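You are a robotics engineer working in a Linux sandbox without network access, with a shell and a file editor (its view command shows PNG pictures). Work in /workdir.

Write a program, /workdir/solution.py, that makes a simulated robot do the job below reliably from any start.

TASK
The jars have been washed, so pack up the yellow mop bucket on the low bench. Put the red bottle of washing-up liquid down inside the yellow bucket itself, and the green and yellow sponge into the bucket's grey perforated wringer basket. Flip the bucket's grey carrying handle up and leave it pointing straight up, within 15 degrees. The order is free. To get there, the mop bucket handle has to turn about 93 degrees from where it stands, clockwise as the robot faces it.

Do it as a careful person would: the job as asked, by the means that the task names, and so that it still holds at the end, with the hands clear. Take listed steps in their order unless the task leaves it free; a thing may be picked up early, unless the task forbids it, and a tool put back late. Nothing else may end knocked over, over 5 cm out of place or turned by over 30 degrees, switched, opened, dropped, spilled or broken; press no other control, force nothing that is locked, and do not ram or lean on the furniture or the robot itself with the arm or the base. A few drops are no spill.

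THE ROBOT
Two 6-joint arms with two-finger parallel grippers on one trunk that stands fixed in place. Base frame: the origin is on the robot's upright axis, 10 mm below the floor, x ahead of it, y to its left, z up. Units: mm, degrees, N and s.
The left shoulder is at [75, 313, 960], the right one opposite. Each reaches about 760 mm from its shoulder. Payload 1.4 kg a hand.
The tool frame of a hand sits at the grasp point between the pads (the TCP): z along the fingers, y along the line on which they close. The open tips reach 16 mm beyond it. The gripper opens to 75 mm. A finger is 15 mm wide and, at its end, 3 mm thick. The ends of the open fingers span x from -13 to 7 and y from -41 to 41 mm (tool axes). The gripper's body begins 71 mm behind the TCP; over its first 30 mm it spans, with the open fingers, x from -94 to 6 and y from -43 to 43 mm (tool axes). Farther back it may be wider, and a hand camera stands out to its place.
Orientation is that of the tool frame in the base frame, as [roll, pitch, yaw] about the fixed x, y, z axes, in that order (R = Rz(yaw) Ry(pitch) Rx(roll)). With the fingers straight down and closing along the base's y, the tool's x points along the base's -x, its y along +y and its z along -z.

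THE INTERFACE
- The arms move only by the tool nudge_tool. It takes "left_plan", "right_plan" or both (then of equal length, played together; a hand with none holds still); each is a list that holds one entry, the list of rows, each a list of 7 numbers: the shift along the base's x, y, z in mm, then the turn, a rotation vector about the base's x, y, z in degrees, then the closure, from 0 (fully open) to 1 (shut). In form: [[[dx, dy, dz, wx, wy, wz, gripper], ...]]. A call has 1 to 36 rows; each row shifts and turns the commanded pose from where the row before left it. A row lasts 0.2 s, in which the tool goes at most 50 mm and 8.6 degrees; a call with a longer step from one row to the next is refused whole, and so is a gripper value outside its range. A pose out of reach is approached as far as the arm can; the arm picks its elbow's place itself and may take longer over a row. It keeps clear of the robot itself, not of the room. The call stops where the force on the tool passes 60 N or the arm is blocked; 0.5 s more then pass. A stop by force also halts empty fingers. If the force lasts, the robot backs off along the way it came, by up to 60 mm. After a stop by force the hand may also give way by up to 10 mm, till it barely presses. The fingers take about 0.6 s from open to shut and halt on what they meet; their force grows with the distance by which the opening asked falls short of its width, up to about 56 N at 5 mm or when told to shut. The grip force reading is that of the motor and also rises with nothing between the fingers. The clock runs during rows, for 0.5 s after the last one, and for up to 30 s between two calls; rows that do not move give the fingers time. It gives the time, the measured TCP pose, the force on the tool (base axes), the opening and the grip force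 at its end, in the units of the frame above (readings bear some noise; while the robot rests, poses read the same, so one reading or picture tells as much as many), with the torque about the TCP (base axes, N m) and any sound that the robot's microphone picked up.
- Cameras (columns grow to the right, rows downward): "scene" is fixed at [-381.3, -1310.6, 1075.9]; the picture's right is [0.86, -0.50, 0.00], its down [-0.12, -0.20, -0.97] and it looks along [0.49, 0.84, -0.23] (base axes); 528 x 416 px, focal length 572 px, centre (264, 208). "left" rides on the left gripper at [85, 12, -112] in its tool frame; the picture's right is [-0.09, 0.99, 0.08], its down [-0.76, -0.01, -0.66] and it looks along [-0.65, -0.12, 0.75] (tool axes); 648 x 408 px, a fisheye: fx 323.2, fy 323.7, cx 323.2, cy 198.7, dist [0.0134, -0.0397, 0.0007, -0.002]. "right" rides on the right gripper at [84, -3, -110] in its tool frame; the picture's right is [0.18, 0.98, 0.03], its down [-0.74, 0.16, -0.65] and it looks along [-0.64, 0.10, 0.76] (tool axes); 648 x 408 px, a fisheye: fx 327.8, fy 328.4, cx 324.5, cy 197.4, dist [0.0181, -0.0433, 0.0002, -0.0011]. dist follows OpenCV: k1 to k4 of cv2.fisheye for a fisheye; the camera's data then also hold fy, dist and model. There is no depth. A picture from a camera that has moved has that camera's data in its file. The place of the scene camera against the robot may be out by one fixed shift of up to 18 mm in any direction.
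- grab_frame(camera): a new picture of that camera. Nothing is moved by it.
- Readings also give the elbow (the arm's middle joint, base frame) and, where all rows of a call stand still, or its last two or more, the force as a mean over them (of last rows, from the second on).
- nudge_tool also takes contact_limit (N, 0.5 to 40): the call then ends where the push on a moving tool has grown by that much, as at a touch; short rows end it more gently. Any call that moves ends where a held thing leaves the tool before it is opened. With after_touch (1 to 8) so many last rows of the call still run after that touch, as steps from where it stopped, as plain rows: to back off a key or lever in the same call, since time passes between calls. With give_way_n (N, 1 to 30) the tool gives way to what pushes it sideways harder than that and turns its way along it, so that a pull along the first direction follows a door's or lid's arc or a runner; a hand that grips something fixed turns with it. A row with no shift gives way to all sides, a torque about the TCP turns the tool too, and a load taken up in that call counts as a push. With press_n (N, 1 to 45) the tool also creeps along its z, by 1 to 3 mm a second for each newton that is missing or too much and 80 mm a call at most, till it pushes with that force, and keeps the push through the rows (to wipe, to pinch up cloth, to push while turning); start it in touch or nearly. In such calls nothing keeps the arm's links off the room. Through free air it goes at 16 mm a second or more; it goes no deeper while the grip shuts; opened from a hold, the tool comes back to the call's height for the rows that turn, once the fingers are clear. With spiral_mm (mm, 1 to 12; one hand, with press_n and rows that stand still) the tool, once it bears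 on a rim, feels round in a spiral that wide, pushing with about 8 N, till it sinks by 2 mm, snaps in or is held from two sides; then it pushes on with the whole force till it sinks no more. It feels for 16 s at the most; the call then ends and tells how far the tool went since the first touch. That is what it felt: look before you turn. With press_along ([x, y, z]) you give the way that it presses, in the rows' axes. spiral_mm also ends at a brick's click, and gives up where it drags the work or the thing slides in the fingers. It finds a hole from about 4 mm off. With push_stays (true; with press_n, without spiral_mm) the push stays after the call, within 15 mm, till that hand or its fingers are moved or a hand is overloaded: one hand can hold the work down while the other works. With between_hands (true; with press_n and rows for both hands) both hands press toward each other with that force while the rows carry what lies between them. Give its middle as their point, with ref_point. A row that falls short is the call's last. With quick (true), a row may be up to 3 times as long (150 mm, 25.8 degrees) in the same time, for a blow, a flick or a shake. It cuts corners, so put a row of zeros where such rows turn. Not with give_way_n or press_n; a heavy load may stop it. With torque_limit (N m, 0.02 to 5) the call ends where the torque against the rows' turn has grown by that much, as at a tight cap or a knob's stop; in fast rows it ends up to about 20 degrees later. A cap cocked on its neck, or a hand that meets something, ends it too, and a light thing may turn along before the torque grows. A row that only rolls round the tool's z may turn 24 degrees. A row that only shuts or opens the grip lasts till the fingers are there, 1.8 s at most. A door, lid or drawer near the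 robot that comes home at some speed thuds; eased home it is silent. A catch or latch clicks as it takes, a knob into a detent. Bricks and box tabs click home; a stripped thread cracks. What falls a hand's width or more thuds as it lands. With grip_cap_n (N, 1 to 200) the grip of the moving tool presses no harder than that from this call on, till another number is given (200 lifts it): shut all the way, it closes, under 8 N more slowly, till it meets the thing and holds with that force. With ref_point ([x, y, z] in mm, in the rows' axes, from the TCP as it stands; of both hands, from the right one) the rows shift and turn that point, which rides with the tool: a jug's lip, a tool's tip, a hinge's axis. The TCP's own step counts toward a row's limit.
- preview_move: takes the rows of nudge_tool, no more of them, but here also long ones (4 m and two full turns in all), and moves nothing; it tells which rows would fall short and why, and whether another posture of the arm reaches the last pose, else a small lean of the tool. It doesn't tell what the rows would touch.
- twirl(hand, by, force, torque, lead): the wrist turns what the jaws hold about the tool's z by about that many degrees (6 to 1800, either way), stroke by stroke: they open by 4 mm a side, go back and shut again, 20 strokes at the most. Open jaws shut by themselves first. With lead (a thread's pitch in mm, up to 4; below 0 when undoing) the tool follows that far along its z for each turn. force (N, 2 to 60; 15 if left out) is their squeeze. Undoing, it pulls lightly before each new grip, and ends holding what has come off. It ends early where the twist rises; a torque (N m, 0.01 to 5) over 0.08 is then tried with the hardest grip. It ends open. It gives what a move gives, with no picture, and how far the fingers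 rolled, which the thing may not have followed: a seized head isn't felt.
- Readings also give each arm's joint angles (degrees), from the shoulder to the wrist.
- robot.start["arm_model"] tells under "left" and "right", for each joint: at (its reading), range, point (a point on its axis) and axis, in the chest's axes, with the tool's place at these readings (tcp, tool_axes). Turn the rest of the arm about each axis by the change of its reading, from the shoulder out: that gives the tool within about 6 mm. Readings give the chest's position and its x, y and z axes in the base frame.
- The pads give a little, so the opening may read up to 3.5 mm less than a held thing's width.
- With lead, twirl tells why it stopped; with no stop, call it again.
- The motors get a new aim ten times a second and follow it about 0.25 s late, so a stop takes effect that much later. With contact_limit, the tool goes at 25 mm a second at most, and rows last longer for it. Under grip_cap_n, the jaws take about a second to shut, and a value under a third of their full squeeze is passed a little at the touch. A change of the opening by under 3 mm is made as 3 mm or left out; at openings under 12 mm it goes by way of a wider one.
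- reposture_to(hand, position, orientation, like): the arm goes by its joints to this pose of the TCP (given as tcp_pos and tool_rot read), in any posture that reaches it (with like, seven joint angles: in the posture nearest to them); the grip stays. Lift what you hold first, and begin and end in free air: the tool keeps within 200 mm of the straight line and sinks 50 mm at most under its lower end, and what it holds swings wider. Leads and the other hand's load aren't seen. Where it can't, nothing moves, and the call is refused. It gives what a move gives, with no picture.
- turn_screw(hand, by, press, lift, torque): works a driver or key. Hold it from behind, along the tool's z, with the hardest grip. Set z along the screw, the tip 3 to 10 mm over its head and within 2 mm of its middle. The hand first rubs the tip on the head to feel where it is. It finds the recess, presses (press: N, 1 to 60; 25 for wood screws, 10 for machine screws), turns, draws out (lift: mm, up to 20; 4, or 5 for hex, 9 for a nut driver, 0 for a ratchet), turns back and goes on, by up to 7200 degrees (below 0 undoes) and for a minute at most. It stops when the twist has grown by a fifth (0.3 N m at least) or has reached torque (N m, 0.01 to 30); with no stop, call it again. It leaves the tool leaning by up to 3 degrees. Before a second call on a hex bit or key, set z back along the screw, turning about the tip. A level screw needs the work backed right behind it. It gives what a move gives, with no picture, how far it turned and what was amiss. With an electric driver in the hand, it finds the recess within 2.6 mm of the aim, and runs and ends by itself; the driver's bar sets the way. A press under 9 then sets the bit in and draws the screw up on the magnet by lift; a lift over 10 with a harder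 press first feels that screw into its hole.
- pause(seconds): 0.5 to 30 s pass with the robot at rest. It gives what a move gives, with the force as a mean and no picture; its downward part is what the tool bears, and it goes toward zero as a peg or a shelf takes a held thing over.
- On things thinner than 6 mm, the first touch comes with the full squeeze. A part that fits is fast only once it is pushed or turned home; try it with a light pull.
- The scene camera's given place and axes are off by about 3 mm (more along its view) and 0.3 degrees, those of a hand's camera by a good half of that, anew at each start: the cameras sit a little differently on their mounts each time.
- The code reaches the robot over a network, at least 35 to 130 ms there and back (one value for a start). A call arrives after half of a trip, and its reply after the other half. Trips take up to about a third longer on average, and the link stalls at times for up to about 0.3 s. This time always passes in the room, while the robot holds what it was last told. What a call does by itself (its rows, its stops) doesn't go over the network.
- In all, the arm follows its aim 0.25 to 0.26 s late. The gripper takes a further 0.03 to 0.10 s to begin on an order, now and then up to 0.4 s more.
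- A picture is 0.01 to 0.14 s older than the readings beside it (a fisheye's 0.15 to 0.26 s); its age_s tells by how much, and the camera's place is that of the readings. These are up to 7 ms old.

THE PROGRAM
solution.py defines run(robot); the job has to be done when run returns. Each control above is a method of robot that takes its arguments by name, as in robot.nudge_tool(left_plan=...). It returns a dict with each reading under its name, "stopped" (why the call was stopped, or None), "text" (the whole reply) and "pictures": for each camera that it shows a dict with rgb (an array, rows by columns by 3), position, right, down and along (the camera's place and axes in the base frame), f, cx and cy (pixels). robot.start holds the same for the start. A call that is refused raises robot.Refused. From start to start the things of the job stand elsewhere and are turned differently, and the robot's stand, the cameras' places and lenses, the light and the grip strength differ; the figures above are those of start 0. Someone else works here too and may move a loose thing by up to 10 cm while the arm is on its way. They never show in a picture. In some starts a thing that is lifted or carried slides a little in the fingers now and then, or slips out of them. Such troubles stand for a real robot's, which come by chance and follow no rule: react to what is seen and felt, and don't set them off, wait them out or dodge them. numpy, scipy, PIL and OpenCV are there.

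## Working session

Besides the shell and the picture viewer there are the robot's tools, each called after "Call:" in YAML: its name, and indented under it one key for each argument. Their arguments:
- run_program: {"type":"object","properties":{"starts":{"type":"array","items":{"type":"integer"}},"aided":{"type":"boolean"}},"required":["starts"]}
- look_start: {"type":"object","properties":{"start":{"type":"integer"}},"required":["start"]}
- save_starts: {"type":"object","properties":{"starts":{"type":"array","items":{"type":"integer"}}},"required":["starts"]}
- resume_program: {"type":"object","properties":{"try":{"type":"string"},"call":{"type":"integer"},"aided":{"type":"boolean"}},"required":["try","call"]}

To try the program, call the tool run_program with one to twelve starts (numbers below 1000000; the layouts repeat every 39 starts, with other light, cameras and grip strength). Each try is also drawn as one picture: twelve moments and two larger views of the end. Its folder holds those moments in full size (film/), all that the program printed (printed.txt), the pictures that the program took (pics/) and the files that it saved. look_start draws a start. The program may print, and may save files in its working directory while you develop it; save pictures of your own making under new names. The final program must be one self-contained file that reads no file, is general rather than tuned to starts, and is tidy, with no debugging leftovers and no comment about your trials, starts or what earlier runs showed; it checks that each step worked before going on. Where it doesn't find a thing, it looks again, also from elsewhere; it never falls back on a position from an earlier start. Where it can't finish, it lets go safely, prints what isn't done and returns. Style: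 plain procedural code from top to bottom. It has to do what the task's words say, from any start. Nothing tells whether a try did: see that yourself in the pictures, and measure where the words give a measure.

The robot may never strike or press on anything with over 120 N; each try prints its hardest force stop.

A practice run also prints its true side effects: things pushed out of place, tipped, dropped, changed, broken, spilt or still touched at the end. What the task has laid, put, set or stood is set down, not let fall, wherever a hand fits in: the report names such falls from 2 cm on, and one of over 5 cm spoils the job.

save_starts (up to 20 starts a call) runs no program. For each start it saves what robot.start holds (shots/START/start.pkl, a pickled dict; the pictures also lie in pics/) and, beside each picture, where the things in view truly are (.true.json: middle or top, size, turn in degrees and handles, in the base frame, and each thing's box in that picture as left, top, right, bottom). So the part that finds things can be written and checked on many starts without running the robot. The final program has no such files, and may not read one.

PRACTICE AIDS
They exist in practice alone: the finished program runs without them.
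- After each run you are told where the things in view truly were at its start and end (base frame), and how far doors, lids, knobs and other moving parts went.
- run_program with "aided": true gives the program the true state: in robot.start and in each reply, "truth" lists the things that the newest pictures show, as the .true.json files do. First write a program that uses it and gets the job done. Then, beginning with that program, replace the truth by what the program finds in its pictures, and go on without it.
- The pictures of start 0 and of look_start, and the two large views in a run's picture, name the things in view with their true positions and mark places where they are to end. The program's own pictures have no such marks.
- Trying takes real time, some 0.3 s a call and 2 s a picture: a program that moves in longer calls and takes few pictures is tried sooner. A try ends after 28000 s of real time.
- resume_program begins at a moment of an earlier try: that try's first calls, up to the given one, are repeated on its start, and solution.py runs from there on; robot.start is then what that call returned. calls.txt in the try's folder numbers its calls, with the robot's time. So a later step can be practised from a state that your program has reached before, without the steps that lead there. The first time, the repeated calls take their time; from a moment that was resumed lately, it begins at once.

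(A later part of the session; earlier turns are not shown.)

```bash
cd /workdir && cat src/c_bucket.py src/e_room.py src/f_things.py
```

```text
# ---------------------------------------------------------------- seeing the bucket

REACHES = 36, 26, 18, 13, 9, 5, 3, 3  # how many pixels away an edge is sought, round by round


def ring(size, angles, x=0.0):
    return vec(x + size[0] * cos(angles), size[1] * sin(angles), size[2])


def handle_frame(angle):
    """The handle's frame in the bucket's, at an angle from upright. The bow lies toward its -y."""
    return shift(HINGE_Z * UP) @ turn(vec(np.asarray(angle) - 90, 0, 0))


def bucket_tubes(angle):
    """Rim, foot, basket rim and handle, as (frame, centre line, half-width, half-height)."""
    return [(pose(), ring(RIM, np.linspace(0, 360, 121)), 3.6, 7.9),
            (pose(), ring(FOOT, np.linspace(0, 360, 61)), 4.0, 4.0),
            (pose(), ring(BASKET_RIM, np.linspace(0, 360, 73), BASKET_X), 4.0, 1.0),
            (handle_frame(angle), ring(HANDLE, np.linspace(180, 360, 61)), *HANDLE_BAR)]


def draw_bucket(view, in_camera, angle):
    """Which part shows in each pixel: 1 rim, 2 wall, 3 basket rim, 4 handle, 5 the rest of the basket."""
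    around = np.linspace(0, 360, 49)
    wall = np.linspace(np.add(FOOT, [4, 4, -2]), WALL_TOP, 7)
    basket = np.linspace(BASKET_FLOOR, np.add(BASKET_RIM, -3), 4)
    parts = [(2, [ring(size, around) for size in [(0, 0, 0), *wall]]),
             (5, [ring(size, around, BASKET_X) for size in [(0, 0, BASKET_FLOOR[2]), *basket]])]
    for direction in (-90, 0, 90):
        clip = vec([[108], [130], [130], [108]], [-25, 25], [[290], [290], [262], [262]])
        parts.append((5, carry(shift([BASKET_X, 0, 0]) @ turn(direction * UP), clip)))
    for label, (frame, line, width, height) in enumerate(bucket_tubes(angle), 1):
        side = np.cross(unit(np.gradient(line, axis=0)), UP)
        parts.append((label, [carry(frame, line + width * cos(a) * side + 1.1 * height * sin(a) * UP)[::2]
                              for a in range(0, 361, 60)]))
    quads, labels = [], []
    for label, grid in parts:
        grid = np.array(grid)
        quads.extend(np.stack([grid[:-1, :-1], grid[:-1, 1:], grid[1:, 1:], grid[1:, :-1]], 2).reshape(-1, 4, 3))
        labels.extend([label] * (len(quads) - len(labels)))
    quads = carry(in_camera, np.array(quads))
    corners = np.round(project(view, quads) * 16).astype(np.int32)
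    image = np.zeros(view['free'].shape, np.uint8)
    for i in np.argsort(-np.linalg.norm(quads.mean(1), axis=1)):
        cv2.fillConvexPoly(image, corners[i], labels[i], 8, 4)
    return image


def bucket_contours(eye, angle):
    """Points on the contours seen from `eye`, their outward normals and their parts' labels."""
    found = []
    for label, (frame, line, width, height) in enumerate(bucket_tubes(angle), 1):
        line, up = carry(frame, line), frame[:3, 2]
        along = unit(np.gradient(line, axis=0))
        side, normal = np.cross(along, up), unit(np.cross(along, line - eye))
        a, b = width * (normal * side).sum(1, keepdims=True), height * (normal * up).sum(1, keepdims=True)
        offset = (width * a * side + height * b * up) / np.hypot(a, b)
        found += [(line + s * offset, s * normal, np.full(len(line), label)) for s in (1, -1)]
    low, high = ring(np.add(FOOT, [4, 4, 0]), np.arange(361)), ring(WALL_TOP, np.arange(361))
    normal = unit(np.cross(np.gradient(low + high, axis=0), high - low))
    for i in np.nonzero(np.diff((normal * ((low + high) / 2 - eye)).sum(1) > 0))[0]:
        found.append((np.linspace(low[i], high[i], 18)[1:15], np.tile(normal[i], (14, 1)), np.full(14, 2)))
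    return [np.concatenate(column) for column in zip(*found)]


def match_edges(view, in_camera, angle, reach):
    """For the contour points with yellow on just one side: the nearest such edge within `reach` pixels."""
    points, normals, labels = bucket_contours(inv(in_camera)[:3, 3], angle)
    drawn = draw_bucket(view, in_camera, angle)
    pixels = project(view, carry(in_camera, points))
    across = unit(project(view, carry(in_camera, points + normals)) - pixels)
    inner, outer, beyond = (sample(drawn, pixels + d * across, 0) for d in (-1.2, 2.2, 4))
    is_yellow = np.array([False, True, True, False, False, False])
    keep = (inner == labels) & (is_yellow[outer] != is_yellow[labels]) & (is_yellow[beyond] == is_yellow[outer])
    keep &= sample(view['free'], pixels, 0) > 0
    points, pixels, across = points[keep], pixels[keep], across[keep] * np.where(is_yellow[labels[keep]], -1, 1)[:, None]
    steps, taps = np.arange(-reach - 1.5, reach + 1.6, 0.25), np.arange(-6, 7)
    kernel = taps * np.exp(-taps ** 2 / 18) / 8.1
    scan = pixels[:, None] + steps[:, None] * across[:, None]
    coarse, fine = (np.lib.stride_tricks.sliding_window_view(sample(view[key], scan), 13, axis=1) @ kernel
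                    for key in ('yellow', 'chroma'))
    steps = steps[6:-6]
    best = (coarse * np.exp(-0.5 * (steps / reach) ** 2)).argmax(1)
    strong = coarse[np.arange(len(best)), best] > 0.1
    best = np.where(abs(steps - steps[best, None]) <= 2.5, fine, -np.inf).argmax(1)
    return points[strong], (pixels + steps[best, None] * across)[strong], across[strong], len(points)


def fit_bucket(view, state, cov, angle, reaches):
    """One update of the filter. Gives the new state and covariance, and how well the picture bears them out."""
    used = np.r_[SLOT['bucket'], SLOT[view['camera']]]
    nudges = np.vstack([np.zeros(len(state)), 1e-3 * np.eye(len(state))[used]])
    prior, new = np.linalg.inv(cov), state.copy()
    for reach in reaches:
        points, edges, across, expected = match_edges(view, inv(camera_pose(new, view)) @ bucket_pose(new), angle, reach)
        distance = np.linalg.norm(carry(bucket_pose(new), points) - camera_pose(new, view)[:3, 3], axis=1)
        scale = np.maximum(max(reach / 4, 0.7), 0.55 * view['f'] / distance)
        for _ in range(4):
            in_camera = inv(camera_pose(new + nudges, view)) @ bucket_pose(new + nudges)
            miss = ((project(view, carry(in_camera, points)) - edges) * across).sum(-1)
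            slope = np.zeros((len(state), len(points)))
            slope[used] = (miss[1:] - miss[0]) / 1e-3
            weight = 0.25 / (scale ** 2 + miss[0] ** 2)
            information = prior + (slope * weight) @ slope.T
            new -= np.linalg.solve(information, slope @ (weight * miss[0]) + prior @ (new - state))
    hits = int((abs(miss[0]) < 1.6 * scale).sum())
    return {'state': new, 'cov': np.linalg.inv(information), 'hits': hits, 'share': hits / max(expected, 1),
            'expected': expected, 'surprise': (new - state) @ prior @ (new - state)}


def guess_buckets(view, state):
    """The few places and turns of the bucket that best explain the yellow in a picture."""
    grid = np.stack(np.meshgrid(np.arange(200, 800, 18), np.arange(-400, 620, 18), [state[2]],
                                np.arange(0, 360, 20)), -1).reshape(-1, 4).astype(float)
    inside = np.vstack([ring((170, 122, 262), np.linspace(95, 265, 9)), ring((125, 95, 262), [135, 180, 225]),
                        ring((135, 95, 30), np.arange(0, 360, 72))])
    basket = ring((75, 75, 290), np.arange(0, 360, 60), BASKET_X)
    around = ring((210, 160, 285), np.arange(0, 360, 30))
    in_camera, score = inv(camera_pose(state, view)) @ bucket_pose(grid), 0
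    evidence = cv2.GaussianBlur((np.clip(3 * view['yellow'] - 1, 0, 1) - 0.4) * view['free'], (0, 0), 2)
    for points, weight in ((inside, 1.3), (basket, -0.6), (around, -0.7)):
        score = score + weight * sample(evidence, project(view, carry(in_camera, points)), 0).mean(1)
    guesses = []
    for _ in range(3):
        guesses.append(grid[score.argmax()])
        apart = grid - guesses[-1]
        score[(np.hypot(apart[:, 0], apart[:, 1]) < 80) & (cos(apart[:, 3]) > 0.7)] = -np.inf
    return guesses


def search_bucket(w, views):
    """Finds the bucket anew, wherever it stands, as the guess that all the views bear out best."""
    best = (0, None)
    for first in views:
        for guess in [w['state'][:4], *guess_buckets(first, w['state'])]:
            fit = {'state': np.r_[guess, w['state'][4:]], 'cov': w['cov'].copy()}
            fit['cov'][:4, :4] += np.diag([60.0, 60, 0, 25]) ** 2
            merit = 0
            for view in sorted(views, key=lambda v: v is not first):
                better = fit_bucket(view, fit['state'], fit['cov'], w['handle'], REACHES)
                if better['hits'] >= 30 and better['share'] > 0.5:
                    fit, merit = better, merit + better['hits'] * better['share'] - better['surprise']
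                elif view is first:
                    break
            best = max(best, (merit, fit), key=lambda entry: entry[0])
    if best[0] < 50:
        return False
    w['state'], w['cov'] = best[1]['state'], best[1]['cov']
    return True


def track_bucket(w, view):
    """Updates the filter from a view. Gives True, False if the view contradicts it, None if it shows too little."""
    drift = np.zeros(len(w['state']))
    drift[SLOT['bucket']], drift[SLOT[view['camera']]] = (0.7, 0.7, 0, 0.15), DRIFT[view['camera']]
    for reaches in (REACHES[3:], REACHES):
        fit = fit_bucket(view, w['state'], w['cov'] + np.diag(drift ** 2), w['handle'], reaches)
        if fit['hits'] >= 25 and fit['share'] > 0.5 and fit['surprise'] < 30:
            w['state'], w['cov'] = fit['state'], fit['cov']
            return True
        if fit['expected'] < 45:
            return None
    return False


# ---------------------------------------------------------------- room to move

def box_gap(*beyond):
    """The signed distance to a box, from how far a point lies beyond it along each axis."""
    beyond = np.array(np.broadcast_arrays(*beyond))
    return np.sqrt((np.maximum(beyond, 0) ** 2).sum(0)) + np.minimum(beyond.max(0), 0)


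def ellipse_gap(x, y, a, b):
    k = np.hypot(x / a, y / b) + 1e-9
    return k * (k - 1) / (np.hypot(x / a ** 2, y / b ** 2) + 1e-11)


def bucket_gap(points):
    """The distance from points in the bucket's frame to the bucket with its basket."""
    x, y, z = np.moveaxis(points, -1, 0)
    wall = ellipse_gap(x, y, *WALL_TOP[:2]) + 0.075 * np.maximum(WALL_TOP[2] - z, 0)
    r = np.hypot(x - BASKET_X, y)
    up_basket = np.clip(0.31 * (r - 63) + 0.95 * (z - 156), 0, 139)
    return np.min([box_gap(abs(wall) - 2, z - 270), box_gap(abs(wall - 4) - 6, abs(z - 262) - 8),
                   np.hypot(r - 63 - 0.31 * up_basket, z - 156 - 0.95 * up_basket) - 2,
                   box_gap(r - 63, abs(z - 155) - 2), box_gap(abs(r - 108) - 4, abs(z - 287) - 4),
                   box_gap(abs(r - 118) - 13, np.minimum(abs(x - BASKET_X), abs(y) + 99 * (x < 0)) - 25, abs(z - 276) - 14),
                   box_gap(abs(abs(x) - 190) - 12, abs(y) - 16, abs(z - 250) - 20)], axis=0)


def handle_gap(points):
    """The distance from points in the handle's frame to the handle."""
    x, y, z = np.moveaxis(points, -1, 0)
    return box_gap(abs(ellipse_gap(x, y, *HANDLE[:2])) - HANDLE_BAR[0], y - 8, abs(z) - HANDLE_BAR[1])


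def hand_balls(width):
    """The gripper as balls (x, y, z, radius) in the tool's frame. The first 12 are its fingertips."""
    tip = [(4, 2, 13, 2), (-6, 2, 14, 2), (4, 3, 2, 3), (-13, 3, 1, 3), (3, 5, -10, 4), (-19, 4, -11, 4)]
    finger = [(1, 7, -24, 6), (-28, 5, -26, 5), (0, 10, -39, 8), (-42, 6, -42, 6), (-2, 12, -57, 10), (-25, 12, -58, 10),
              (-48, 11, -58, 10), (-68, 9, -58, 8), (-88, 6, -62, 6)]
    fingers = (np.array(tip + finger)[:, None] + [0, width / 2, 0, 0]) * [[1, 1, 1, 1], [1, -1, 1, 1]]
    body = [(x, y, -81, 12) for x in (-6, -27, -48, -69) for y in (-36, -12, 12, 36) if abs(y) > 12 or x in (-6, -69)]
    motor = [(-44, 0, z, 32) for z in (-112, -142, -172)]
    camera = [(x, 0, -128 + x / 12, 7) for x in (0, 20, 40, 60)] + [(88, 0, -118, 22)]
    return np.vstack([fingers.reshape(-1, 4), body, motor, camera])


def arm_balls(hand, q, width):
    """Centres, measured from the grasp point, and radii of balls that fill the gripper, the wrist and the forearm."""
    tool, (elbow, pitch, yaw, motor) = arm_shape(hand, q)
    balls = hand_balls(width)
    links = [motor, (yaw + pitch) / 2] + [pitch + s * (elbow - pitch) for s in (0, 0.15, 0.3, 0.5, 0.7)]
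    centres = np.concatenate([carry(tool, balls[:, :3]), np.stack(links, -2)], -2)
    return centres - tool[..., None, :3, 3], np.r_[balls[:, 3], [38] * len(links)]


def thing_balls(name):
    """Centres and radii of balls that fill a thing, about its middle."""
    if name == 'sponge':
        return vec(*np.meshgrid([-40, -14, 14, 40], [-25, 0, 25], [-10, 10])).reshape(-1, 3), np.full(24, 5)
    body = vec(*np.meshgrid([-14, 14], [0], [-92, -65, -38, -10, 18])).reshape(-1, 3)
    return np.vstack([body, vec(0, 0, [50, 75, 100])]), np.r_[[25] * 10, 25, 17, 15]


def gaps(w, points, angle=None, skip=None):
    """How far points are from the bucket, from its handle, from the bench, and from all else but the thing `skip`."""
    local = carry(inv(bucket_pose(w['state'])), points)
    x, y, z = np.moveaxis(points, -1, 0)
    others = [box_gap(x - 135, abs(y) - 430, abs(z - 840) - 45), np.hypot(x, y) - 75]
    if w['jar'] is not None:
        height = local[..., 2]
        others.append(box_gap(np.hypot(x - w['jar'][0], y - w['jar'][1]) - np.interp(height, *JAR), height - JAR[0][-1]))
    if w['bottle'] is not None and skip != 'bottle':
        x, y, z = np.moveaxis(carry(inv(w['bottle']), points), -1, 0)
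        others.append(box_gap(np.hypot(x, y) - np.interp(z, [20, 80], [38, 15]), abs(z) - 113))
    on_handle = carry(inv(handle_frame(w['handle'] if angle is None else angle)), local)
    return np.array([bucket_gap(local), handle_gap(on_handle), local[..., 2] - 3, np.min(others, axis=0)])


def room(w, hand, T, width, angle=None, skip=None):
    """For poses of the tool: the degrees that the joints have to spare, and the gaps of each ball of the arm."""
    q, spare = joints_for(w, hand, T)
    points, radii = arm_balls(hand, q + w['state'][SLOT[hand][:6]], width)
    return spare, gaps(w, points + T[..., None, :3, 3], angle, skip) - radii


def lack(value, wanted):
    return np.maximum(0, wanted - value)


def optimise(cost, low, high, rounds=60, size=120):
    """Differential evolution within bounds. `cost` takes all candidates at once."""
    random = np.random.default_rng(0)
    crowd = random.uniform(low, high, (8 * size, len(low)))
    costs = cost(crowd)
    crowd, costs = crowd[np.argsort(costs)[:size]], np.sort(costs)[:size]
    for _ in range(rounds):
        leaders = crowd[random.choice(np.argsort(costs)[:size // 6], size)]
        step = leaders - crowd + random.permutation(crowd) - random.permutation(crowd)
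        trial = np.clip(crowd + random.uniform(0.3, 0.9, (size, 1)) * step * (random.random(crowd.shape) < 0.9), low, high)
        trial_costs = cost(trial)
        better = trial_costs < costs
        crowd[better], costs[better] = trial[better], trial_costs[better]
    return crowd[costs.argmin()], costs.min()


# ---------------------------------------------------------------- seeing the bottle, the sponge and the jar

def thing_solids(name):
    """A thing's convex parts about its middle, each with how much of it shows the thing's colour."""
    if name == 'sponge':
        corners = np.array([[45, 25], [40, 30]])[:, None] * [[1, 1], [1, -1], [-1, 1], [-1, -1]]
        return [(share, vec(corners[..., :1], corners[..., 1:], z).reshape(-1, 3))
                for share, z in ((0.5, [-14, 9]), (1.0, [9, 15]))]
    return [(share, np.vstack([ring(size, np.arange(0, 360, 30)) for size in BOTTLE[first:last]]) - 112 * UP)
            for share, first, last in ((0.4, 0, 4), (0.85, 3, 6), (0.85, 5, 7), (0.0, 7, 10))]


def patches(view, name):
    """The pixels of each patch of a thing's colour, the most vivid first."""
    colour, least = view[name] * view['free'], {'bottle': 0.36, 'sponge': 0.1}[name]
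    _, labels, stats, _ = cv2.connectedComponentsWithStats((colour > least).astype(np.uint8))
    vivid = np.bincount(labels.ravel(), (colour - least).ravel()) / stats[:, 4] ** 0.75
    return [np.argwhere(labels == i)[:, ::-1] for i in np.argsort(-vivid) if i and stats[i, 4] >= 40]


def fit_thing(w, view, name, patch, poses, low, high):
    """The pose, out of `poses(p)`, whose outline matches a patch best, and how well (1 is perfect)."""
    to_camera, solids = inv(camera_pose(w['state'], view)), thing_solids(name)
    inside = np.zeros_like(view['free'])
    inside[patch[:, 1], patch[:, 0]] = 1
    bucket = cv2.dilate(draw_bucket(view, to_camera @ bucket_pose(w['state']), w['handle']), np.ones((5, 5))) > 0
    scale = 60 / np.ptp(patch, axis=0).max()
    offset = 70 - scale * patch.mean(0)
    colour, yellow, free, bucket, inside = (
        cv2.warpAffine(image.astype(np.float32), np.c_[scale * np.eye(2), offset], (140, 140))
        for image in (view[name], view['yellow'], view['free'], bucket, inside))
    level = np.percentile(colour[inside > 0.5], 70)
    around = (cv2.dilate(inside, np.ones((31, 31))) - cv2.dilate(inside, np.ones((15, 15)))) > 0.5
    ground = np.clip(np.percentile(colour[around], 85), 0, 0.7 * level)
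    paint = np.clip(4 * (colour - ground) / (level - ground) - {'bottle': 0.8, 'sponge': 1.2}[name], 0, 1)
    if name == 'sponge':
        paint = np.maximum(paint * (yellow * bucket < 0.5), np.clip(2 * yellow - 0.4, 0, 0.5) * (1 - bucket))
    paint, seen = paint.astype(np.float32), ((free > 0.5) & ((bucket < 0.5) | (paint > 0.6))).astype(np.uint8)

    def drawings(p):
        parts = [carry(to_camera @ poses(p), points) for _, points in solids]
        corners = [np.round(16 * (scale * project(view, part) + offset)).astype(np.int32) for part in parts]
        for i, order in enumerate(np.argsort([-np.linalg.norm(part.mean(1), axis=1) for part in parts], axis=0).T):
            drawn = np.zeros_like(paint)
            for k in order:
                cv2.fillConvexPoly(drawn, cv2.convexHull(corners[k][i]), solids[k][0], 8, 4)
            yield drawn

    p, _ = optimise(lambda p: np.array([cv2.norm(drawn, paint, cv2.NORM_L2SQR, seen) for drawn in drawings(p)]),
                    low, high, 30, 12 * len(low))
    drawn = next(drawings(p[None]))
    zone = seen * (drawn + inside > 0)
    match = 1 - (zone * (drawn - paint) ** 2).sum() / ((zone * paint ** 2).sum() + 1)
    return poses(p[None])[0], match - lack((seen * drawn).sum() / (drawn.sum() + 1), 0.6)


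def spot_thing(w, view, name):
    """The pose of a thing that rests on the bench, or None if the view does not show it."""
    eye, bench, best = camera_pose(w['state'], view), w['state'][2] + 3, (0.72, None)
    for patch in patches(view, name):
        rays = sight(view, patch) @ eye[:3, :3].T
        ray = unit(rays.mean(0))
        for rank, (tipped, height, patch_height) in enumerate(RESTS[name]):
            distance = (bench + patch_height - eye[2, 3]) / min(ray[2], -1e-3)
            spot = (eye[:3, 3] + distance * ray)[:2]
            if 300 < len(patch) * (distance / view['f']) ** 2 < 16000 and np.hypot(*(spot - w['state'][:2])) < 600:
                resting = shift((bench + height) * UP) @ turn([tipped, 0, 0])
                T, match = fit_thing(w, view, name, patch, lambda p: shift(p * [1, 1, 0]) @ turn(p * UP) @ resting,
                                     [*spot - 60, -180], [*spot + 60, 180])
                best = max(best, (match - 0.05 * (rank > 0), T), key=lambda entry: entry[0])
        if best[1] is not None:
            break
    return best[1]


def refit_thing(w, view, name, expected, slack):
    """The pose of a thing that is within `slack` (a shift and a turn, in its own frame) of where it is expected."""
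    covered = outline(view, [carry(inv(camera_pose(w['state'], view)) @ expected, points) for _, points in thing_solids(name)])
    patch = max(patches(view, name), key=lambda pixels: sample(covered, pixels, 0).sum(), default=None)
    if patch is None:
        return None
    T, match = fit_thing(w, view, name, patch, lambda p: expected @ shift(p[:, :3]) @ turn(p[:, 3:]), -np.array(slack), slack)
    return T if match > 0.65 else None


def spot_jar(w, views):
    """The middle of the big jar's foot, from its dark outline and its bright lid, or None if it is out of view."""
    grid = vec(*np.meshgrid(np.arange(200, 900, 8), np.arange(-850, 100, 8)), w['state'][2]).reshape(-1, 3)
    grid, score = grid[np.linalg.norm(grid - w['state'][:3], axis=1) > 330, None], 0
    z = np.linspace(0, 320, 14)
    r = np.interp(z, *JAR)
    radii, heights, dark = np.r_[r, r, [JAR[1][-1]] * 24], np.r_[z, z, [JAR[0][-1]] * 24], np.r_[[1] * 28, [-1] * 24]
    for view in views:
        eye = camera_pose(w['state'], view)
        x, y, height = np.moveaxis(eye[:3, 3] - grid, -1, 0)
        spread = np.degrees(np.arccos(np.clip((r + np.gradient(r, z) * (height - z)) / np.hypot(x, y), -1, 1)))
        angles = atan2(y, x) + np.c_[spread, -spread, np.tile(np.arange(0, 360, 15), (len(grid), 1))]
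        light = np.where(view['free'] > 0, view['light'], np.nan)
        inner, outer = (project(view, carry(inv(eye), grid + vec(size * cos(angles), size * sin(angles), heights)))
                        for size in (radii - 9, radii + 9))
        inner, outer = (sample(light, np.clip(pixels, 0, np.subtract(light.shape[::-1], 1)), 0) for pixels in (inner, outer))
        score = score + np.nansum(np.clip(dark * (outer - inner), -0.25, 0.25) - 0.06, axis=1)
    return grid[score.argmax(), 0] if score.max() > 0 else None


def spot_handle(w, views):
    """The angle from upright at which a smooth grey bar with two edges shows best, and how clearly."""
    angles, score = np.arange(-93, 93.1, 1.0), 0
    frames, line = bucket_pose(w['state']) @ handle_frame(angles), ring(HANDLE, np.linspace(195, 345, 61))
    along, up = unit(np.gradient(carry(frames, line), axis=1)), frames[:, None, :3, 2]
    for view in views:
        eye = camera_pose(w['state'], view)
        normal = unit(np.cross(along, carry(frames, line) - eye[:3, 3]))
        half = np.hypot(HANDLE_BAR[0] * (normal * np.cross(along, up)).sum(-1), HANDLE_BAR[1] * (normal * up).sum(-1))
        middle, edge = (project(view, carry(inv(eye), carry(frames, line) + s * half[..., None] * normal)) for s in (0, 1))
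        across, colours = edge - middle, np.log(cv2.GaussianBlur(view['rgb'].astype(np.float32), (0, 0), 0.8) + 10)
        inside, *beside = (np.stack([sample(channel, middle + s * (across + 3 * unit(across))) for channel in cv2.split(colours)], -1)
                           for s in (0, -1, 1))
        contrast = np.clip([np.linalg.norm(side - inside, axis=-1) for side in beside], 0, 0.4).mean(0)
        rough = np.clip(np.linalg.norm(np.gradient(inside, axis=1), axis=-1), 0, 0.2)
        merit = contrast - 0.12 - 2 * rough - 0.5 * np.clip(sample(view['yellow'], middle) - 0.4, 0, 1)
        score = score + (merit * sample(view['free'], middle, 0)).sum(1)
    return angles[score.argmax()], score.max()
```

```bash
cd /workdir && cat dev.py lib.py common.py ed.py mk.sh t6.py t20.py t12.py t22.py; ls runs | tail -5; ls runs/017_start0
```

```text
# ================= DEV wrapper
import pickle as _pk, traceback as _tb, time as _time, copy as _copy, sys as _sys
class _Spy:
    def __init__(s, robot):
        s.r=robot; s.start=robot.start; s.Refused=robot.Refused; s.log=[]; s.calls=[]; s.last=dict(robot.start); s.truth={}; s.w=None
        s.note(robot.start)
        for c,p in robot.start['pictures'].items(): s.pic(c,p)
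    def note(s,r):
        for t in r.get('truth') or []: s.truth.setdefault(t['name'],{}).update(t)
    def pic(s,c,p):
        st=[f.name for f in _tb.extract_stack() if f.name not in('call','wrapped','pic','grab','look','run','attempt','<module>') and not f.name.startswith('_run')]
        s.log.append(dict(tag=f"c{len(s.calls)} {'/'.join(st[-2:])}",cam=c,pic=p,truth=_copy.deepcopy(s.truth),w=s.w and _copy.deepcopy({k:v for k,v in s.w.items() if k!='read'}),read={k:v for k,v in s.last.items() if k not in('pictures','truth','text')}))
    def __getattr__(s,name):
        def call(**kw):
            r=getattr(s.r,name)(**kw); s.last.update(r); s.note(r)
            s.calls.append((name,kw,{k:v for k,v in r.items() if k!='pictures'}))
            if name=='grab_frame': s.pic(kw['camera'],r['pictures'][kw['camera']])
            else:
                x=[l for l in r['text'].splitlines() if not l.startswith(('t:','left_','right_','chest','left joints allow','right joints allow','stops so far','stopped','hardest'))]
                if x: print('!',len(s.calls)-1,' / '.join(x))
            return r
        return call
def _tt(n):
    t=SPY.truth.get({'bottle':'washing-up liquid'}.get(n,n))
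    if not t: return np.zeros(3),0,0
    if n=='bottle': return np.array(t['centre']),t['yaw'],t['tilt']
    c=np.array(t['corners'])[:,:2];d=max([c[1]-c[0],c[2]-c[1]],key=np.linalg.norm)
    return np.array(t['centre']),atan2(d[1],d[0]),t['top_z']-t['centre'][2]
def _e(n,P):
    if P is None: return 'None'
    c,y,t=_tt(n); return f"{P[:3,3]-c} dyaw {(atan2(P[1,0],P[0,0])-y+90)%180-90:.0f} tilt {np.degrees(np.arccos(np.clip(P[2,2],-1,1))):.0f}/{t}"
def _B(w):
    hd=SPY.truth.get('mop bucket handle')
    return f"B {w['state'][:3]-hd['pivot']+246*UP} {hd['pivot'][:2]} {hd['now']}" if hd else f"B {w['state'][:4]}"
def _h(w,h): return f"{h[0]} lag {lag(w,h)} w {w['read'][h+'_width']} {w['read'][h+'_grasp_force']}"
def _P(*a): print(f"[{len(SPY.log)-1} c{len(SPY.calls)} t{SPY.last['t']:.0f}]",*a)
def _hook(name,after,before=None):
    f=globals()[name]
    def wrapped(*a,**k):
        if before: before(*a,**k)
        r=f(*a,**k)
        if after: after(r,*a,**k)
        return r
    globals()[name]=wrapped
_M={}
_hook('make_view',lambda r,w,*a:setattr(SPY,'w',w))
_hook('fit_thing',lambda r,*a:_M.update(m=round(r[1],2)))
_hook('optimise',lambda r,*a:_M.update(p=r[0],c=round(r[1],1)))
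_hook('spot_thing',lambda r,w,v,n:_P('spot',n,v['camera'],_e(n,r),_M.get('m'),_B(w)))
_hook('refit_thing',lambda r,w,v,n,*a:_P('refit',n,_e(n,r),_M.get('m'),'was',_e(n,w[n]),_B(w)))
_hook('spot_jar',lambda r,*a:_P('jar',r,SPY.truth.get('jar lid',{}).get('centre')))
_hook('search_bucket',lambda r,w,v:print('SEARCH' if len(SPY.log)>3 else 'search',len(SPY.log)-1,r,w['state'][:4]-_M['s'],_B(w)),lambda w,v:_M.update(s=w['state'][:4].copy()))
_hook('plan_grasp',lambda r,w,h,n:_P('plan',n,h,np.round(r[1:],1),'q',joints_for(w,h,r[0])[0].round(),'held',(inv(r[0])@w[n])[:3,3].round()))
_hook('plan_place',lambda r,w,h,n:_P('place',round(r[1],1),_M['p'],_h(w,h),f"W {w[h]['weight']:.1f}",_e(n,tool_pose(w,h)@w['held'])))
_hook('plan_push',lambda r,w,h,s,d:_P('push',s,d,round(r[1]),_M['p']))
_hook('plan_handle',lambda r,w,h:_P('plan_handle',h,round(r[0],1),r[1].round()))
_hook('spot_handle',lambda r,w,v:print('handle',np.round(r),_B(w)))
_hook('is_packed',lambda r,rb,w,h,n:_P('packed',n,r,carry(inv(bucket_pose(w['state'])),_tt(n)[0][None])[0],_tt(n)[2],_B(w)))
_hook('slide_bucket',lambda r,rb,w,s,d:print('drawn',round(d),round(w['drawn']),round(w['state'][3]),_B(w)))
def _grip(r,rb,w,h,width,*a):
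    fn=_sys._getframe(2).f_code.co_name
    if fn in('pick_up','set_down','stand_up'): rb.grab_frame(camera=h); _P('grip',fn,_h(w,h),_B(w))
_hook('set_grip',_grip)
def _sl(r,rb,w,h,*a):
    fn=_sys._getframe(2).f_code.co_name
    if fn!='slide': _P('  mv',fn,_h(w,h),_e(w['holding'][1],tool_pose(w,h)@w['held']) if w['holding'] else '',_B(w))
_hook('slide',_sl);_hook('follow',lambda r,rb,w,h,*a:_sys._getframe(2).f_code.co_name in('slide','travel','settle') or _P('  fl',_sys._getframe(2).f_code.co_name,_h(w,h),_B(w)))
_run=run
def run(robot):
    global SPY
    np.set_printoptions(precision=1,suppress=True,linewidth=200)
    SPY=_Spy(robot)
    import io,contextlib
    buf=io.StringIO()
    with contextlib.redirect_stdout(buf):
        try: _run(SPY)
        except Exception: print('CRASH',_tb.format_exc()[-900:].replace('\n','\nCRASH '))
    open('full.txt','w').write(buf.getvalue())
    print(*[l[:110] for l in buf.getvalue().splitlines() if l.startswith(('Trying','CRASH','{','Not','Done','!'))][-12:],sep='\n')
    _pk.dump(SPY.log,open('log.pkl','wb')); _pk.dump(SPY.calls,open('calls.pkl','wb'))
import pickle,glob,sys,time,os
from common import *
from mont import mont
SRC=''.join(open(f).read() for f in sorted(glob.glob('src/*.py')))
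exec(SRC)
from vis0 import truepose
np.set_printoptions(precision=2,suppress=True,linewidth=220)
def replay(run,upto=99):
    L=pickle.load(open(run+'/log.pkl','rb'))[:upto]
    w=dict(read=L[0]['read'],mount={},state=np.r_[500,0,385,np.zeros(25)],cov=first_covariance(),handle=93.)
    V=[make_view(w,l['cam'],l['pic']) for l in L[:3]];search_bucket(w,V)
    for l in L[3:]:
        w['read']=l['read'];V.append(make_view(w,l['cam'],l['pic']));track_bucket(w,V[-1])
    return w,V,L
def gam(im):return (255*(im/255.)**0.7).astype(np.uint8)
import json,pickle,numpy as np
def load(s):
    T={}
    for c in ['scene','left','right']:
        for t in json.load(open(f'shots/{s}/pics/000_{c}.true.json'))['things']:
            T.setdefault(t['name'],{}).update(t)
    return pickle.load(open(f'shots/{s}/start.pkl','rb')),T

import glob
def sub(a,b):
    hits=[f for f in glob.glob('src/*.py') if a in open(f).read()]
    assert len(hits)==1 and open(hits[0]).read().count(a)==1,(hits,a)
    s=open(hits[0]).read(); open(hits[0],'w').write(s.replace(a,b))
def func(name,new):
    f,=[f for f in glob.glob('src/*.py') if f'\ndef {name}(' in open(f).read()]
    s=open(f).read(); i=s.index(f'\ndef {name}(')+1; j=s.find('\n\n\n',i); j=len(s.rstrip('\n')) if j<0 else j
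    open(f,'w').write(s[:i]+new.strip('\n')+s[j:] if new else s[:i]+s[j+3:])
cat src/*.py $1 dev.py > solution.py
from lib import *
ims=[]
for a in sys.argv[2:]:
    r,idx=a.split(':',1);L=pickle.load(open(f'runs/{r}/log.pkl','rb'))
    for i in eval(idx):
        im=gam(L[i]['pic']['rgb']);cv2.putText(im,f"{r} {i%len(L)} {L[i]['cam']} {L[i]['tag']}",(10,400),0,.6,(255,0,255),2);ims.append(im)
mont(ims,int(sys.argv[1]),'v/a.png')
from lib import *
run=sys.argv[1];a,b=int(sys.argv[2]),int(sys.argv[3])
C=pickle.load(open(f'runs/{run}/calls.pkl','rb'));L=pickle.load(open(f'runs/{run}/log.pkl','rb'))
w={'read':dict(L[0]['read'])}
aim={h:read_pose(w,h) for h in SIDE}
std=('t:','left_','right_','chest','left joints allow','right joints allow')
for i,(n,kw,r) in enumerate(C[:b]):
    w['read'].update(r)
    if n!='nudge_tool': continue
    h='left' if 'left_plan' in kw else 'right'
    for row in kw[h+'_plan'][0]:
        A=aim[h];aim[h]=pose((turn(row[3:6])@A)[:3,:3],A[:3,3]+row[:3])
    if r['stopped']: aim[h]=read_pose(w,h)
    extra=[l for l in r['text'].splitlines() if not l.startswith(std)]
    if i>=a and (extra or len(sys.argv)>4): print(i,h[0],len(kw[h+'_plan'][0]),*[f"{g[0]} {(read_pose(w,g)-aim[g])[:3,3].round()} {np.linalg.norm(turn_between(aim[g],read_pose(w,g))):.0f}" for g in SIDE],arm_joints(h,aim[h]).round(1),(joints_now(w,h)-arm_joints(h,aim[h])).round(1),r[h+'_wrist_force'],r[h+'_width'],r[h+'_grasp_force'],' / '.join(extra)[:150])
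from lib import *
from multiprocessing import Pool
np.set_printoptions(precision=0)
def syaw(T):
    c=np.array(T['sponge']['corners'])[:,:2];d=max([c[1]-c[0],c[2]-c[1]],key=np.linalg.norm);return atan2(d[1],d[0])
def truew(s):
    st,T=load(s);Rb,pb=truepose(T);b=T['washing-up liquid']
    return dict(state=np.r_[pb-[0,0,3],atan2(Rb[1,0],Rb[0,0]),np.zeros(24)],handle=93.,jar=None,bottle=shift(b['centre'])@turn(b['yaw']*UP),sponge=shift(T['sponge']['centre'])@turn(syaw(T)*UP))
def one(s):
    w=truew(s);o=f"{s} y{w['state'][3]:.0f}"
    for n,h in [(('bottle','left'),('sponge','right' if s!=11 else 'left'))[int(sys.argv[1])]]:
        t=time.time();c,T,f,l=plan_grasp(w,h,n)
        o+=f" | {n[0]} c{c:.0f} f{f:.0f} room{l:.0f} {np.round(w['p'][:-2]).astype(int)}"+(f" gap,centre {np.array(w['dbg'])}" if n=='sponge' else '')
    return o+f' {time.time()-t:.0f}s'
if __name__=='__main__':
    for o in Pool(2).map(one,range(39)):print(o)
from t12 import *
PLACES['bottle']=(bottle_places,[-140,-85,-130,-.3,-.3],[-55,85,130,.3,.3])
GRASPS['bottle']=(bottle_grasps,[-110,-25],[110,62])
def one(s):
    w=truew(s);o=f"{s} {w['state'][:4]}"
    B=bucket_pose(w['state']);s0=w['state'].copy()
    for d in (0,40,70,100,130):
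        w['state']=s0+np.r_[d*B[:3,0],np.zeros(25)]
        T,f1,f2=plan_grasp(w,'left','bottle')
        o+=f" | {d}: {f2:.0f} {np.round(w['p'][:5]).astype(int)}"
        if f2<.5:break
    return o
if __name__=='__main__':
    for o in Pool(2).map(one,[0,1,14,17,29,30,4,5,12]):print(o)
015_start10
015_start11
017_start0
017_start10
017_start22
calls.pkl
calls.txt
film
film.png
full.txt
log.pkl
pics
printed.txt
solution.py
```

```bash
cd /workdir && cut -c1-200 runs/017_start0/full.txt | grep -v '  mv\|  fl' | head -90
```

```text
search 2 True [146.3  48.2   3.9 162.4] B [11.3 -4.8 -4.1] [635.0, 53.0] 93.0
[3 c3 t10] jar [ 528.  -650.   389.6] [512.0, -636.0, 810.0]
[7 c10 t24] spot bottle left [10.3  2.7  0.1] dyaw 10 tilt 0/0 0.66 B [12.1 -0.2 -2.9] [635.0, 53.0] 93.0
[8 c13 t35] jar [ 520.  -666.   389.2] [512.0, -636.0, 810.0]
[10 c18 t50] spot sponge right [-11.7 -12.3  -0.5] dyaw 0 tilt 0/15.0 0.74 B [ 8.8 -4.6 -3.5] [635.0, 53.0] 93.0
[11 c21 t62] spot bottle left [5.2 1.5 0.9] dyaw 8 tilt 0/0 0.64 B [ 6.8 -2.7 -2.1] [635.0, 53.0] 93.0
[11 c21 t62] plan bottle left [ 0.  85.9] q [  3.  77.  96. -38.  90.  -0.] held [69.  0. 58.]
[11 c21 t62] plan bottle left [ 0.  41.6] q [  3.  77.  96. -38.  93.   2.] held [69.  0. 58.]
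[11 c21 t62] plan bottle left [ 0. 19.] q [ 11.  78.  84. -15. 126.  37.] held [69.  0. 58.]
[11 c21 t62] plan bottle left [ 0.  18.5] q [  7.  76.  91. -26. 107.  17.] held [65.  0. 62.]
[11 c21 t62] plan bottle left [ 0.  10.4] q [ 12.  82.  68.  13. 133.  60.] held [66.  0. 61.]
[11 c21 t62] plan bottle left [0.  1.9] q [  9.  77.  80.  -6. 121.  39.] held [62.  0. 65.]
[12 c23 t79] push [524.6  85.8 590.9] [-134.    40.6    0. ] 1 [-10.1   8.5   6.2]
SEARCH 16 True [-102.4   14.9    0.1   -5.8] B [ 5.  -2.5 -0.9] [534.0, 69.0] 93.0
drawn 140 103 157 B [ 5.  -2.5 -0.9] [534.0, 69.0] 93.0
[17 c38 t109] spot bottle left [5.6 0.  2.2] dyaw 8 tilt 0/0 0.65 B [ 4.8 -1.1 -0.8] [534.0, 69.0] 93.0
[17 c38 t109] plan bottle left [0.  4.3] q [ 11.  78.  77.   1. 127.  48.] held [64.  0. 63.]
[18 c40 t116] refit bottle [10.5 -6.  -3.4] dyaw -5 tilt 0/0 0.93 was [5.6 0.  2.2] dyaw 8 tilt 0/0 B [ 5.3 -2.6 -3.6] [534.0, 69.0] 93.0
[19 c43 t120] grip pick_up l lag [ 0.3  0.8 -0.6] w 30.0 55.9 B [ 5.3 -2.6 -3.6] [534.0, 69.0] 93.0
[19 c45 t125] place 6.6 [-113.1  -34.7    3.7    0.    -0. ] l lag [ 2.  -0.7  5.1] w 30.0 56.1 W 9.3 [7.4 0.8 0.1] dyaw 9 tilt 0/0
[26 c70 t159] grip set_down l lag [-1.5  0.6 -2.3] w 44.0 0.0 B [ 3.9 -2.5 -4.4] [535.0, 69.0] 93.0
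[29 c77 t171] packed bottle False [-112.   -24.3  120.3] 1 B [ 4.2 -2.8 -4.3] [535.0, 69.0] 93.0
[30 c79 t173] spot bottle left None 0.93 B [ 3.7 -2.4 -4.2] [535.0, 69.0] 93.0
[32 c82 t177] spot bottle left None 0.93 B [ 4.  -2.7 -4.3] [535.0, 69.0] 93.0
[33 c83 t177] spot bottle scene None 0.93 B [ 4.1 -2.8 -4.3] [535.0, 69.0] 93.0
[35 c86 t180] spot bottle left None 0.93 B [ 4.1 -2.9 -4.3] [535.0, 69.0] 93.0
[36 c87 t180] spot bottle scene None 0.93 B [ 4.1 -2.9 -4.3] [535.0, 69.0] 93.0
[37 c90 t189] spot bottle right None 0.44 B [ 4.2 -1.6 -4.6] [535.0, 69.0] 93.0
[38 c91 t189] spot bottle scene None 0.44 B [ 4.4 -1.8 -4.6] [535.0, 69.0] 93.0
[39 c94 t197] spot bottle left None 0.7 B [ 4.6 -2.2 -4.5] [535.0, 69.0] 93.0
[40 c95 t197] spot bottle scene None 0.7 B [ 4.5 -1.9 -4.5] [535.0, 69.0] 93.0
[41 c98 t206] spot bottle right [ 7.4  0.9 -5.3] dyaw 1 tilt 0/1 0.93 B [ 5.5 -0.9 -4.3] [535.0, 69.0] 93.0
[42 c101 t217] spot bottle left None 0.93 B [ 4.6 -0.6 -4.2] [535.0, 69.0] 93.0
[43 c103 t223] spot bottle left None 0.93 B [ 6.7 -1.8 -4.8] [535.0, 69.0] 93.0
[44 c104 t223] spot bottle scene None 0.93 B [ 5.9 -1.2 -4.9] [535.0, 69.0] 93.0
Trying again: the bottle is not to be seen on the bench
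[45 c106 t228] spot bottle left None 0.93 B [ 5.7 -0.5 -4.9] [535.0, 69.0] 93.0
[46 c108 t232] spot bottle left None 0.93 B [ 6.3 -1.2 -5.1] [535.0, 69.0] 93.0
[47 c109 t232] spot bottle scene None 0.93 B [ 6.  -1.  -5.1] [535.0, 69.0] 93.0
[49 c112 t235] spot bottle left None 0.93 B [ 5.9 -1.  -5.1] [535.0, 69.0] 93.0
[50 c113 t235] spot bottle scene None 0.93 B [ 5.9 -1.  -5.1] [535.0, 69.0] 93.0
[51 c116 t244] spot bottle right None 0.93 B [ 5.9 -1.2 -5.1] [535.0, 69.0] 93.0
[52 c117 t244] spot bottle scene None 0.93 B [ 6.  -1.2 -5.2] [535.0, 69.0] 93.0
[53 c120 t252] spot bottle left [12.4 -3.8 -6.3] dyaw 18 tilt 0/1 0.71 B [ 6.1 -0.6 -5.3] [535.0, 69.0] 93.0
[54 c122 t255] spot bottle left None 0.71 B [ 5.9 -0.3 -5.3] [535.0, 69.0] 93.0
[55 c125 t267] spot bottle right None 0.71 B [ 6.6 -0.  -5.2] [535.0, 69.0] 93.0
[56 c126 t267] spot bottle scene None 0.71 B [ 6.7 -0.4 -5.2] [535.0, 69.0] 93.0
[57 c129 t275] spot bottle left None 0.71 B [ 7.8 -1.9 -5.6] [535.0, 69.0] 93.0
[58 c130 t275] spot bottle scene None 0.71 B [ 7.1 -1.3 -5.6] [535.0, 69.0] 93.0
Trying again: the bottle is not to be seen on the bench
[59 c132 t280] spot bottle left None 0.71 B [ 6.7 -0.3 -5.6] [535.0, 69.0] 93.0
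[60 c134 t284] spot bottle left None 0.71 B [ 7.3 -1.2 -5.7] [535.0, 69.0] 93.0
[61 c135 t284] spot bottle scene None 0.71 B [ 7.  -0.9 -5.7] [535.0, 69.0] 93.0
[63 c138 t287] spot bottle left None 0.71 B [ 6.9 -0.9 -5.7] [535.0, 69.0] 93.0
[64 c139 t287] spot bottle scene None 0.71 B [ 6.9 -0.9 -5.7] [535.0, 69.0] 93.0
[65 c142 t296] spot bottle right None 0.71 B [ 6.9 -1.2 -5.7] [535.0, 69.0] 93.0
[66 c143 t296] spot bottle scene None 0.71 B [ 6.9 -1.1 -5.7] [535.0, 69.0] 93.0
[67 c146 t304] spot bottle left [14.2 -2.4 -6.8] dyaw 14 tilt 0/1 0.65 B [ 7.2 -0.2 -5.8] [535.0, 69.0] 93.0
[68 c148 t307] spot bottle left None 0.65 B [ 5.9  0.5 -5.7] [535.0, 69.0] 93.0
[69 c151 t319] spot bottle right [ 9.6  1.  -6.7] dyaw 1 tilt 0/1 0.94 B [ 6.7  0.6 -5.7] [535.0, 69.0] 93.0
[70 c154 t330] spot bottle left None 0.94 B [ 6.3  0.7 -5.7] [535.0, 69.0] 93.0
[71 c156 t335] spot bottle left None 0.94 B [ 8.1 -0.4 -5.9] [535.0, 69.0] 93.0
[72 c157 t335] spot bottle scene None 0.94 B [ 7.9 -0.4 -5.9] [535.0, 69.0] 93.0
Trying again: the bottle is not to be seen on the bench
[73 c159 t340] spot bottle left None 0.94 B [ 7.5  0.5 -5.9] [535.0, 69.0] 93.0
[74 c161 t344] spot bottle left None 0.94 B [ 8.1 -0.4 -6. ] [535.0, 69.0] 93.0
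[75 c162 t344] spot bottle scene None 0.94 B [ 7.8 -0.5 -6. ] [535.0, 69.0] 93.0
[76 c164 t348] spot bottle left None 0.94 B [ 8.3 -0.6 -6.2] [535.0, 69.0] 93.0
[77 c165 t348] spot bottle scene None 0.94 B [ 7.9 -0.6 -6.2] [535.0, 69.0] 93.0
[78 c168 t356] spot bottle right None 0.94 B [ 7.8 -0.9 -6.2] [535.0, 69.0] 93.0
[79 c169 t356] spot bottle scene None 0.94 B [ 7.8 -0.9 -6.2] [535.0, 69.0] 93.0
[80 c172 t365] spot bottle left None 0.65 B [ 8.1  0.1 -6.2] [535.0, 69.0] 93.0
[81 c173 t365] spot bottle scene None 0.65 B [ 8.1 -0.3 -6.2] [535.0, 69.0] 93.0
[82 c176 t374] spot bottle right [ 74.3  88.9 -94.2] dyaw 56 tilt 90/1 0.91 B [ 8.5 -0.  -6.2] [535.0, 69.0] 93.0
[83 c179 t386] spot bottle left None 0.91 B [ 8.5 -0.  -6.2] [535.0, 69.0] 93.0
[84 c181 t392] spot bottle left None 0.91 B [ 9.4 -0.9 -6.3] [535.0, 69.0] 93.0
[85 c182 t392] spot bottle scene None 0.91 B [ 8.6 -0.7 -6.3] [535.0, 69.0] 93.0
Trying again: the bottle is not to be seen on the bench
[86 c184 t396] push [368.2 141.4 506.7] [127.5 -53.1  -0. ] 3 [24.9 42.6 50.6]
! 185 the left forearm leant on something, up to 5 N
! 188 the left forearm leant on something, up to 6 N
SEARCH 90 True [ 79.8 -10.7   0.1  -1.8] B [11.3 -0.2 -5.3] [612.0, 58.0] 93.0
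drawn -138 25 156 B [11.3 -0.2 -5.3] [612.0, 58.0] 93.0
[91 c199 t428] push [450.4 136.5 507.7] [ 55.  -25.1  -0. ] 4 [21.6 46.9 48.3]
drawn -60 26 155 B [ 0.8 -2.2 -5.3] [622.0, 61.0] 93.0
[95 c213 t455] push [450.6 139.2 507.7] [ 55.6 -26.   -0. ] 4 [17.9 47.2 50.2]
drawn -61 21 154 B [ 3.9 -4.5 -5.3] [625.0, 64.0] 93.0
[99 c228 t494] spot sponge right [ 0.5 -4.1 -3.2] dyaw 0 tilt 0/15.0 0.74 B [ 4.8 -3.4 -6.2] [625.0, 64.0] 93.0
[99 c228 t494] plan sponge right [18.7  0. ] q [  4. 125.  12.   8.  56. -66.] held [-17.   6.  23.]
[99 c228 t494] push [ 552.4 -213.1  414.8] [-73.9 -13.    0. ] 1 [-0.1 23.4 -0.3]
```

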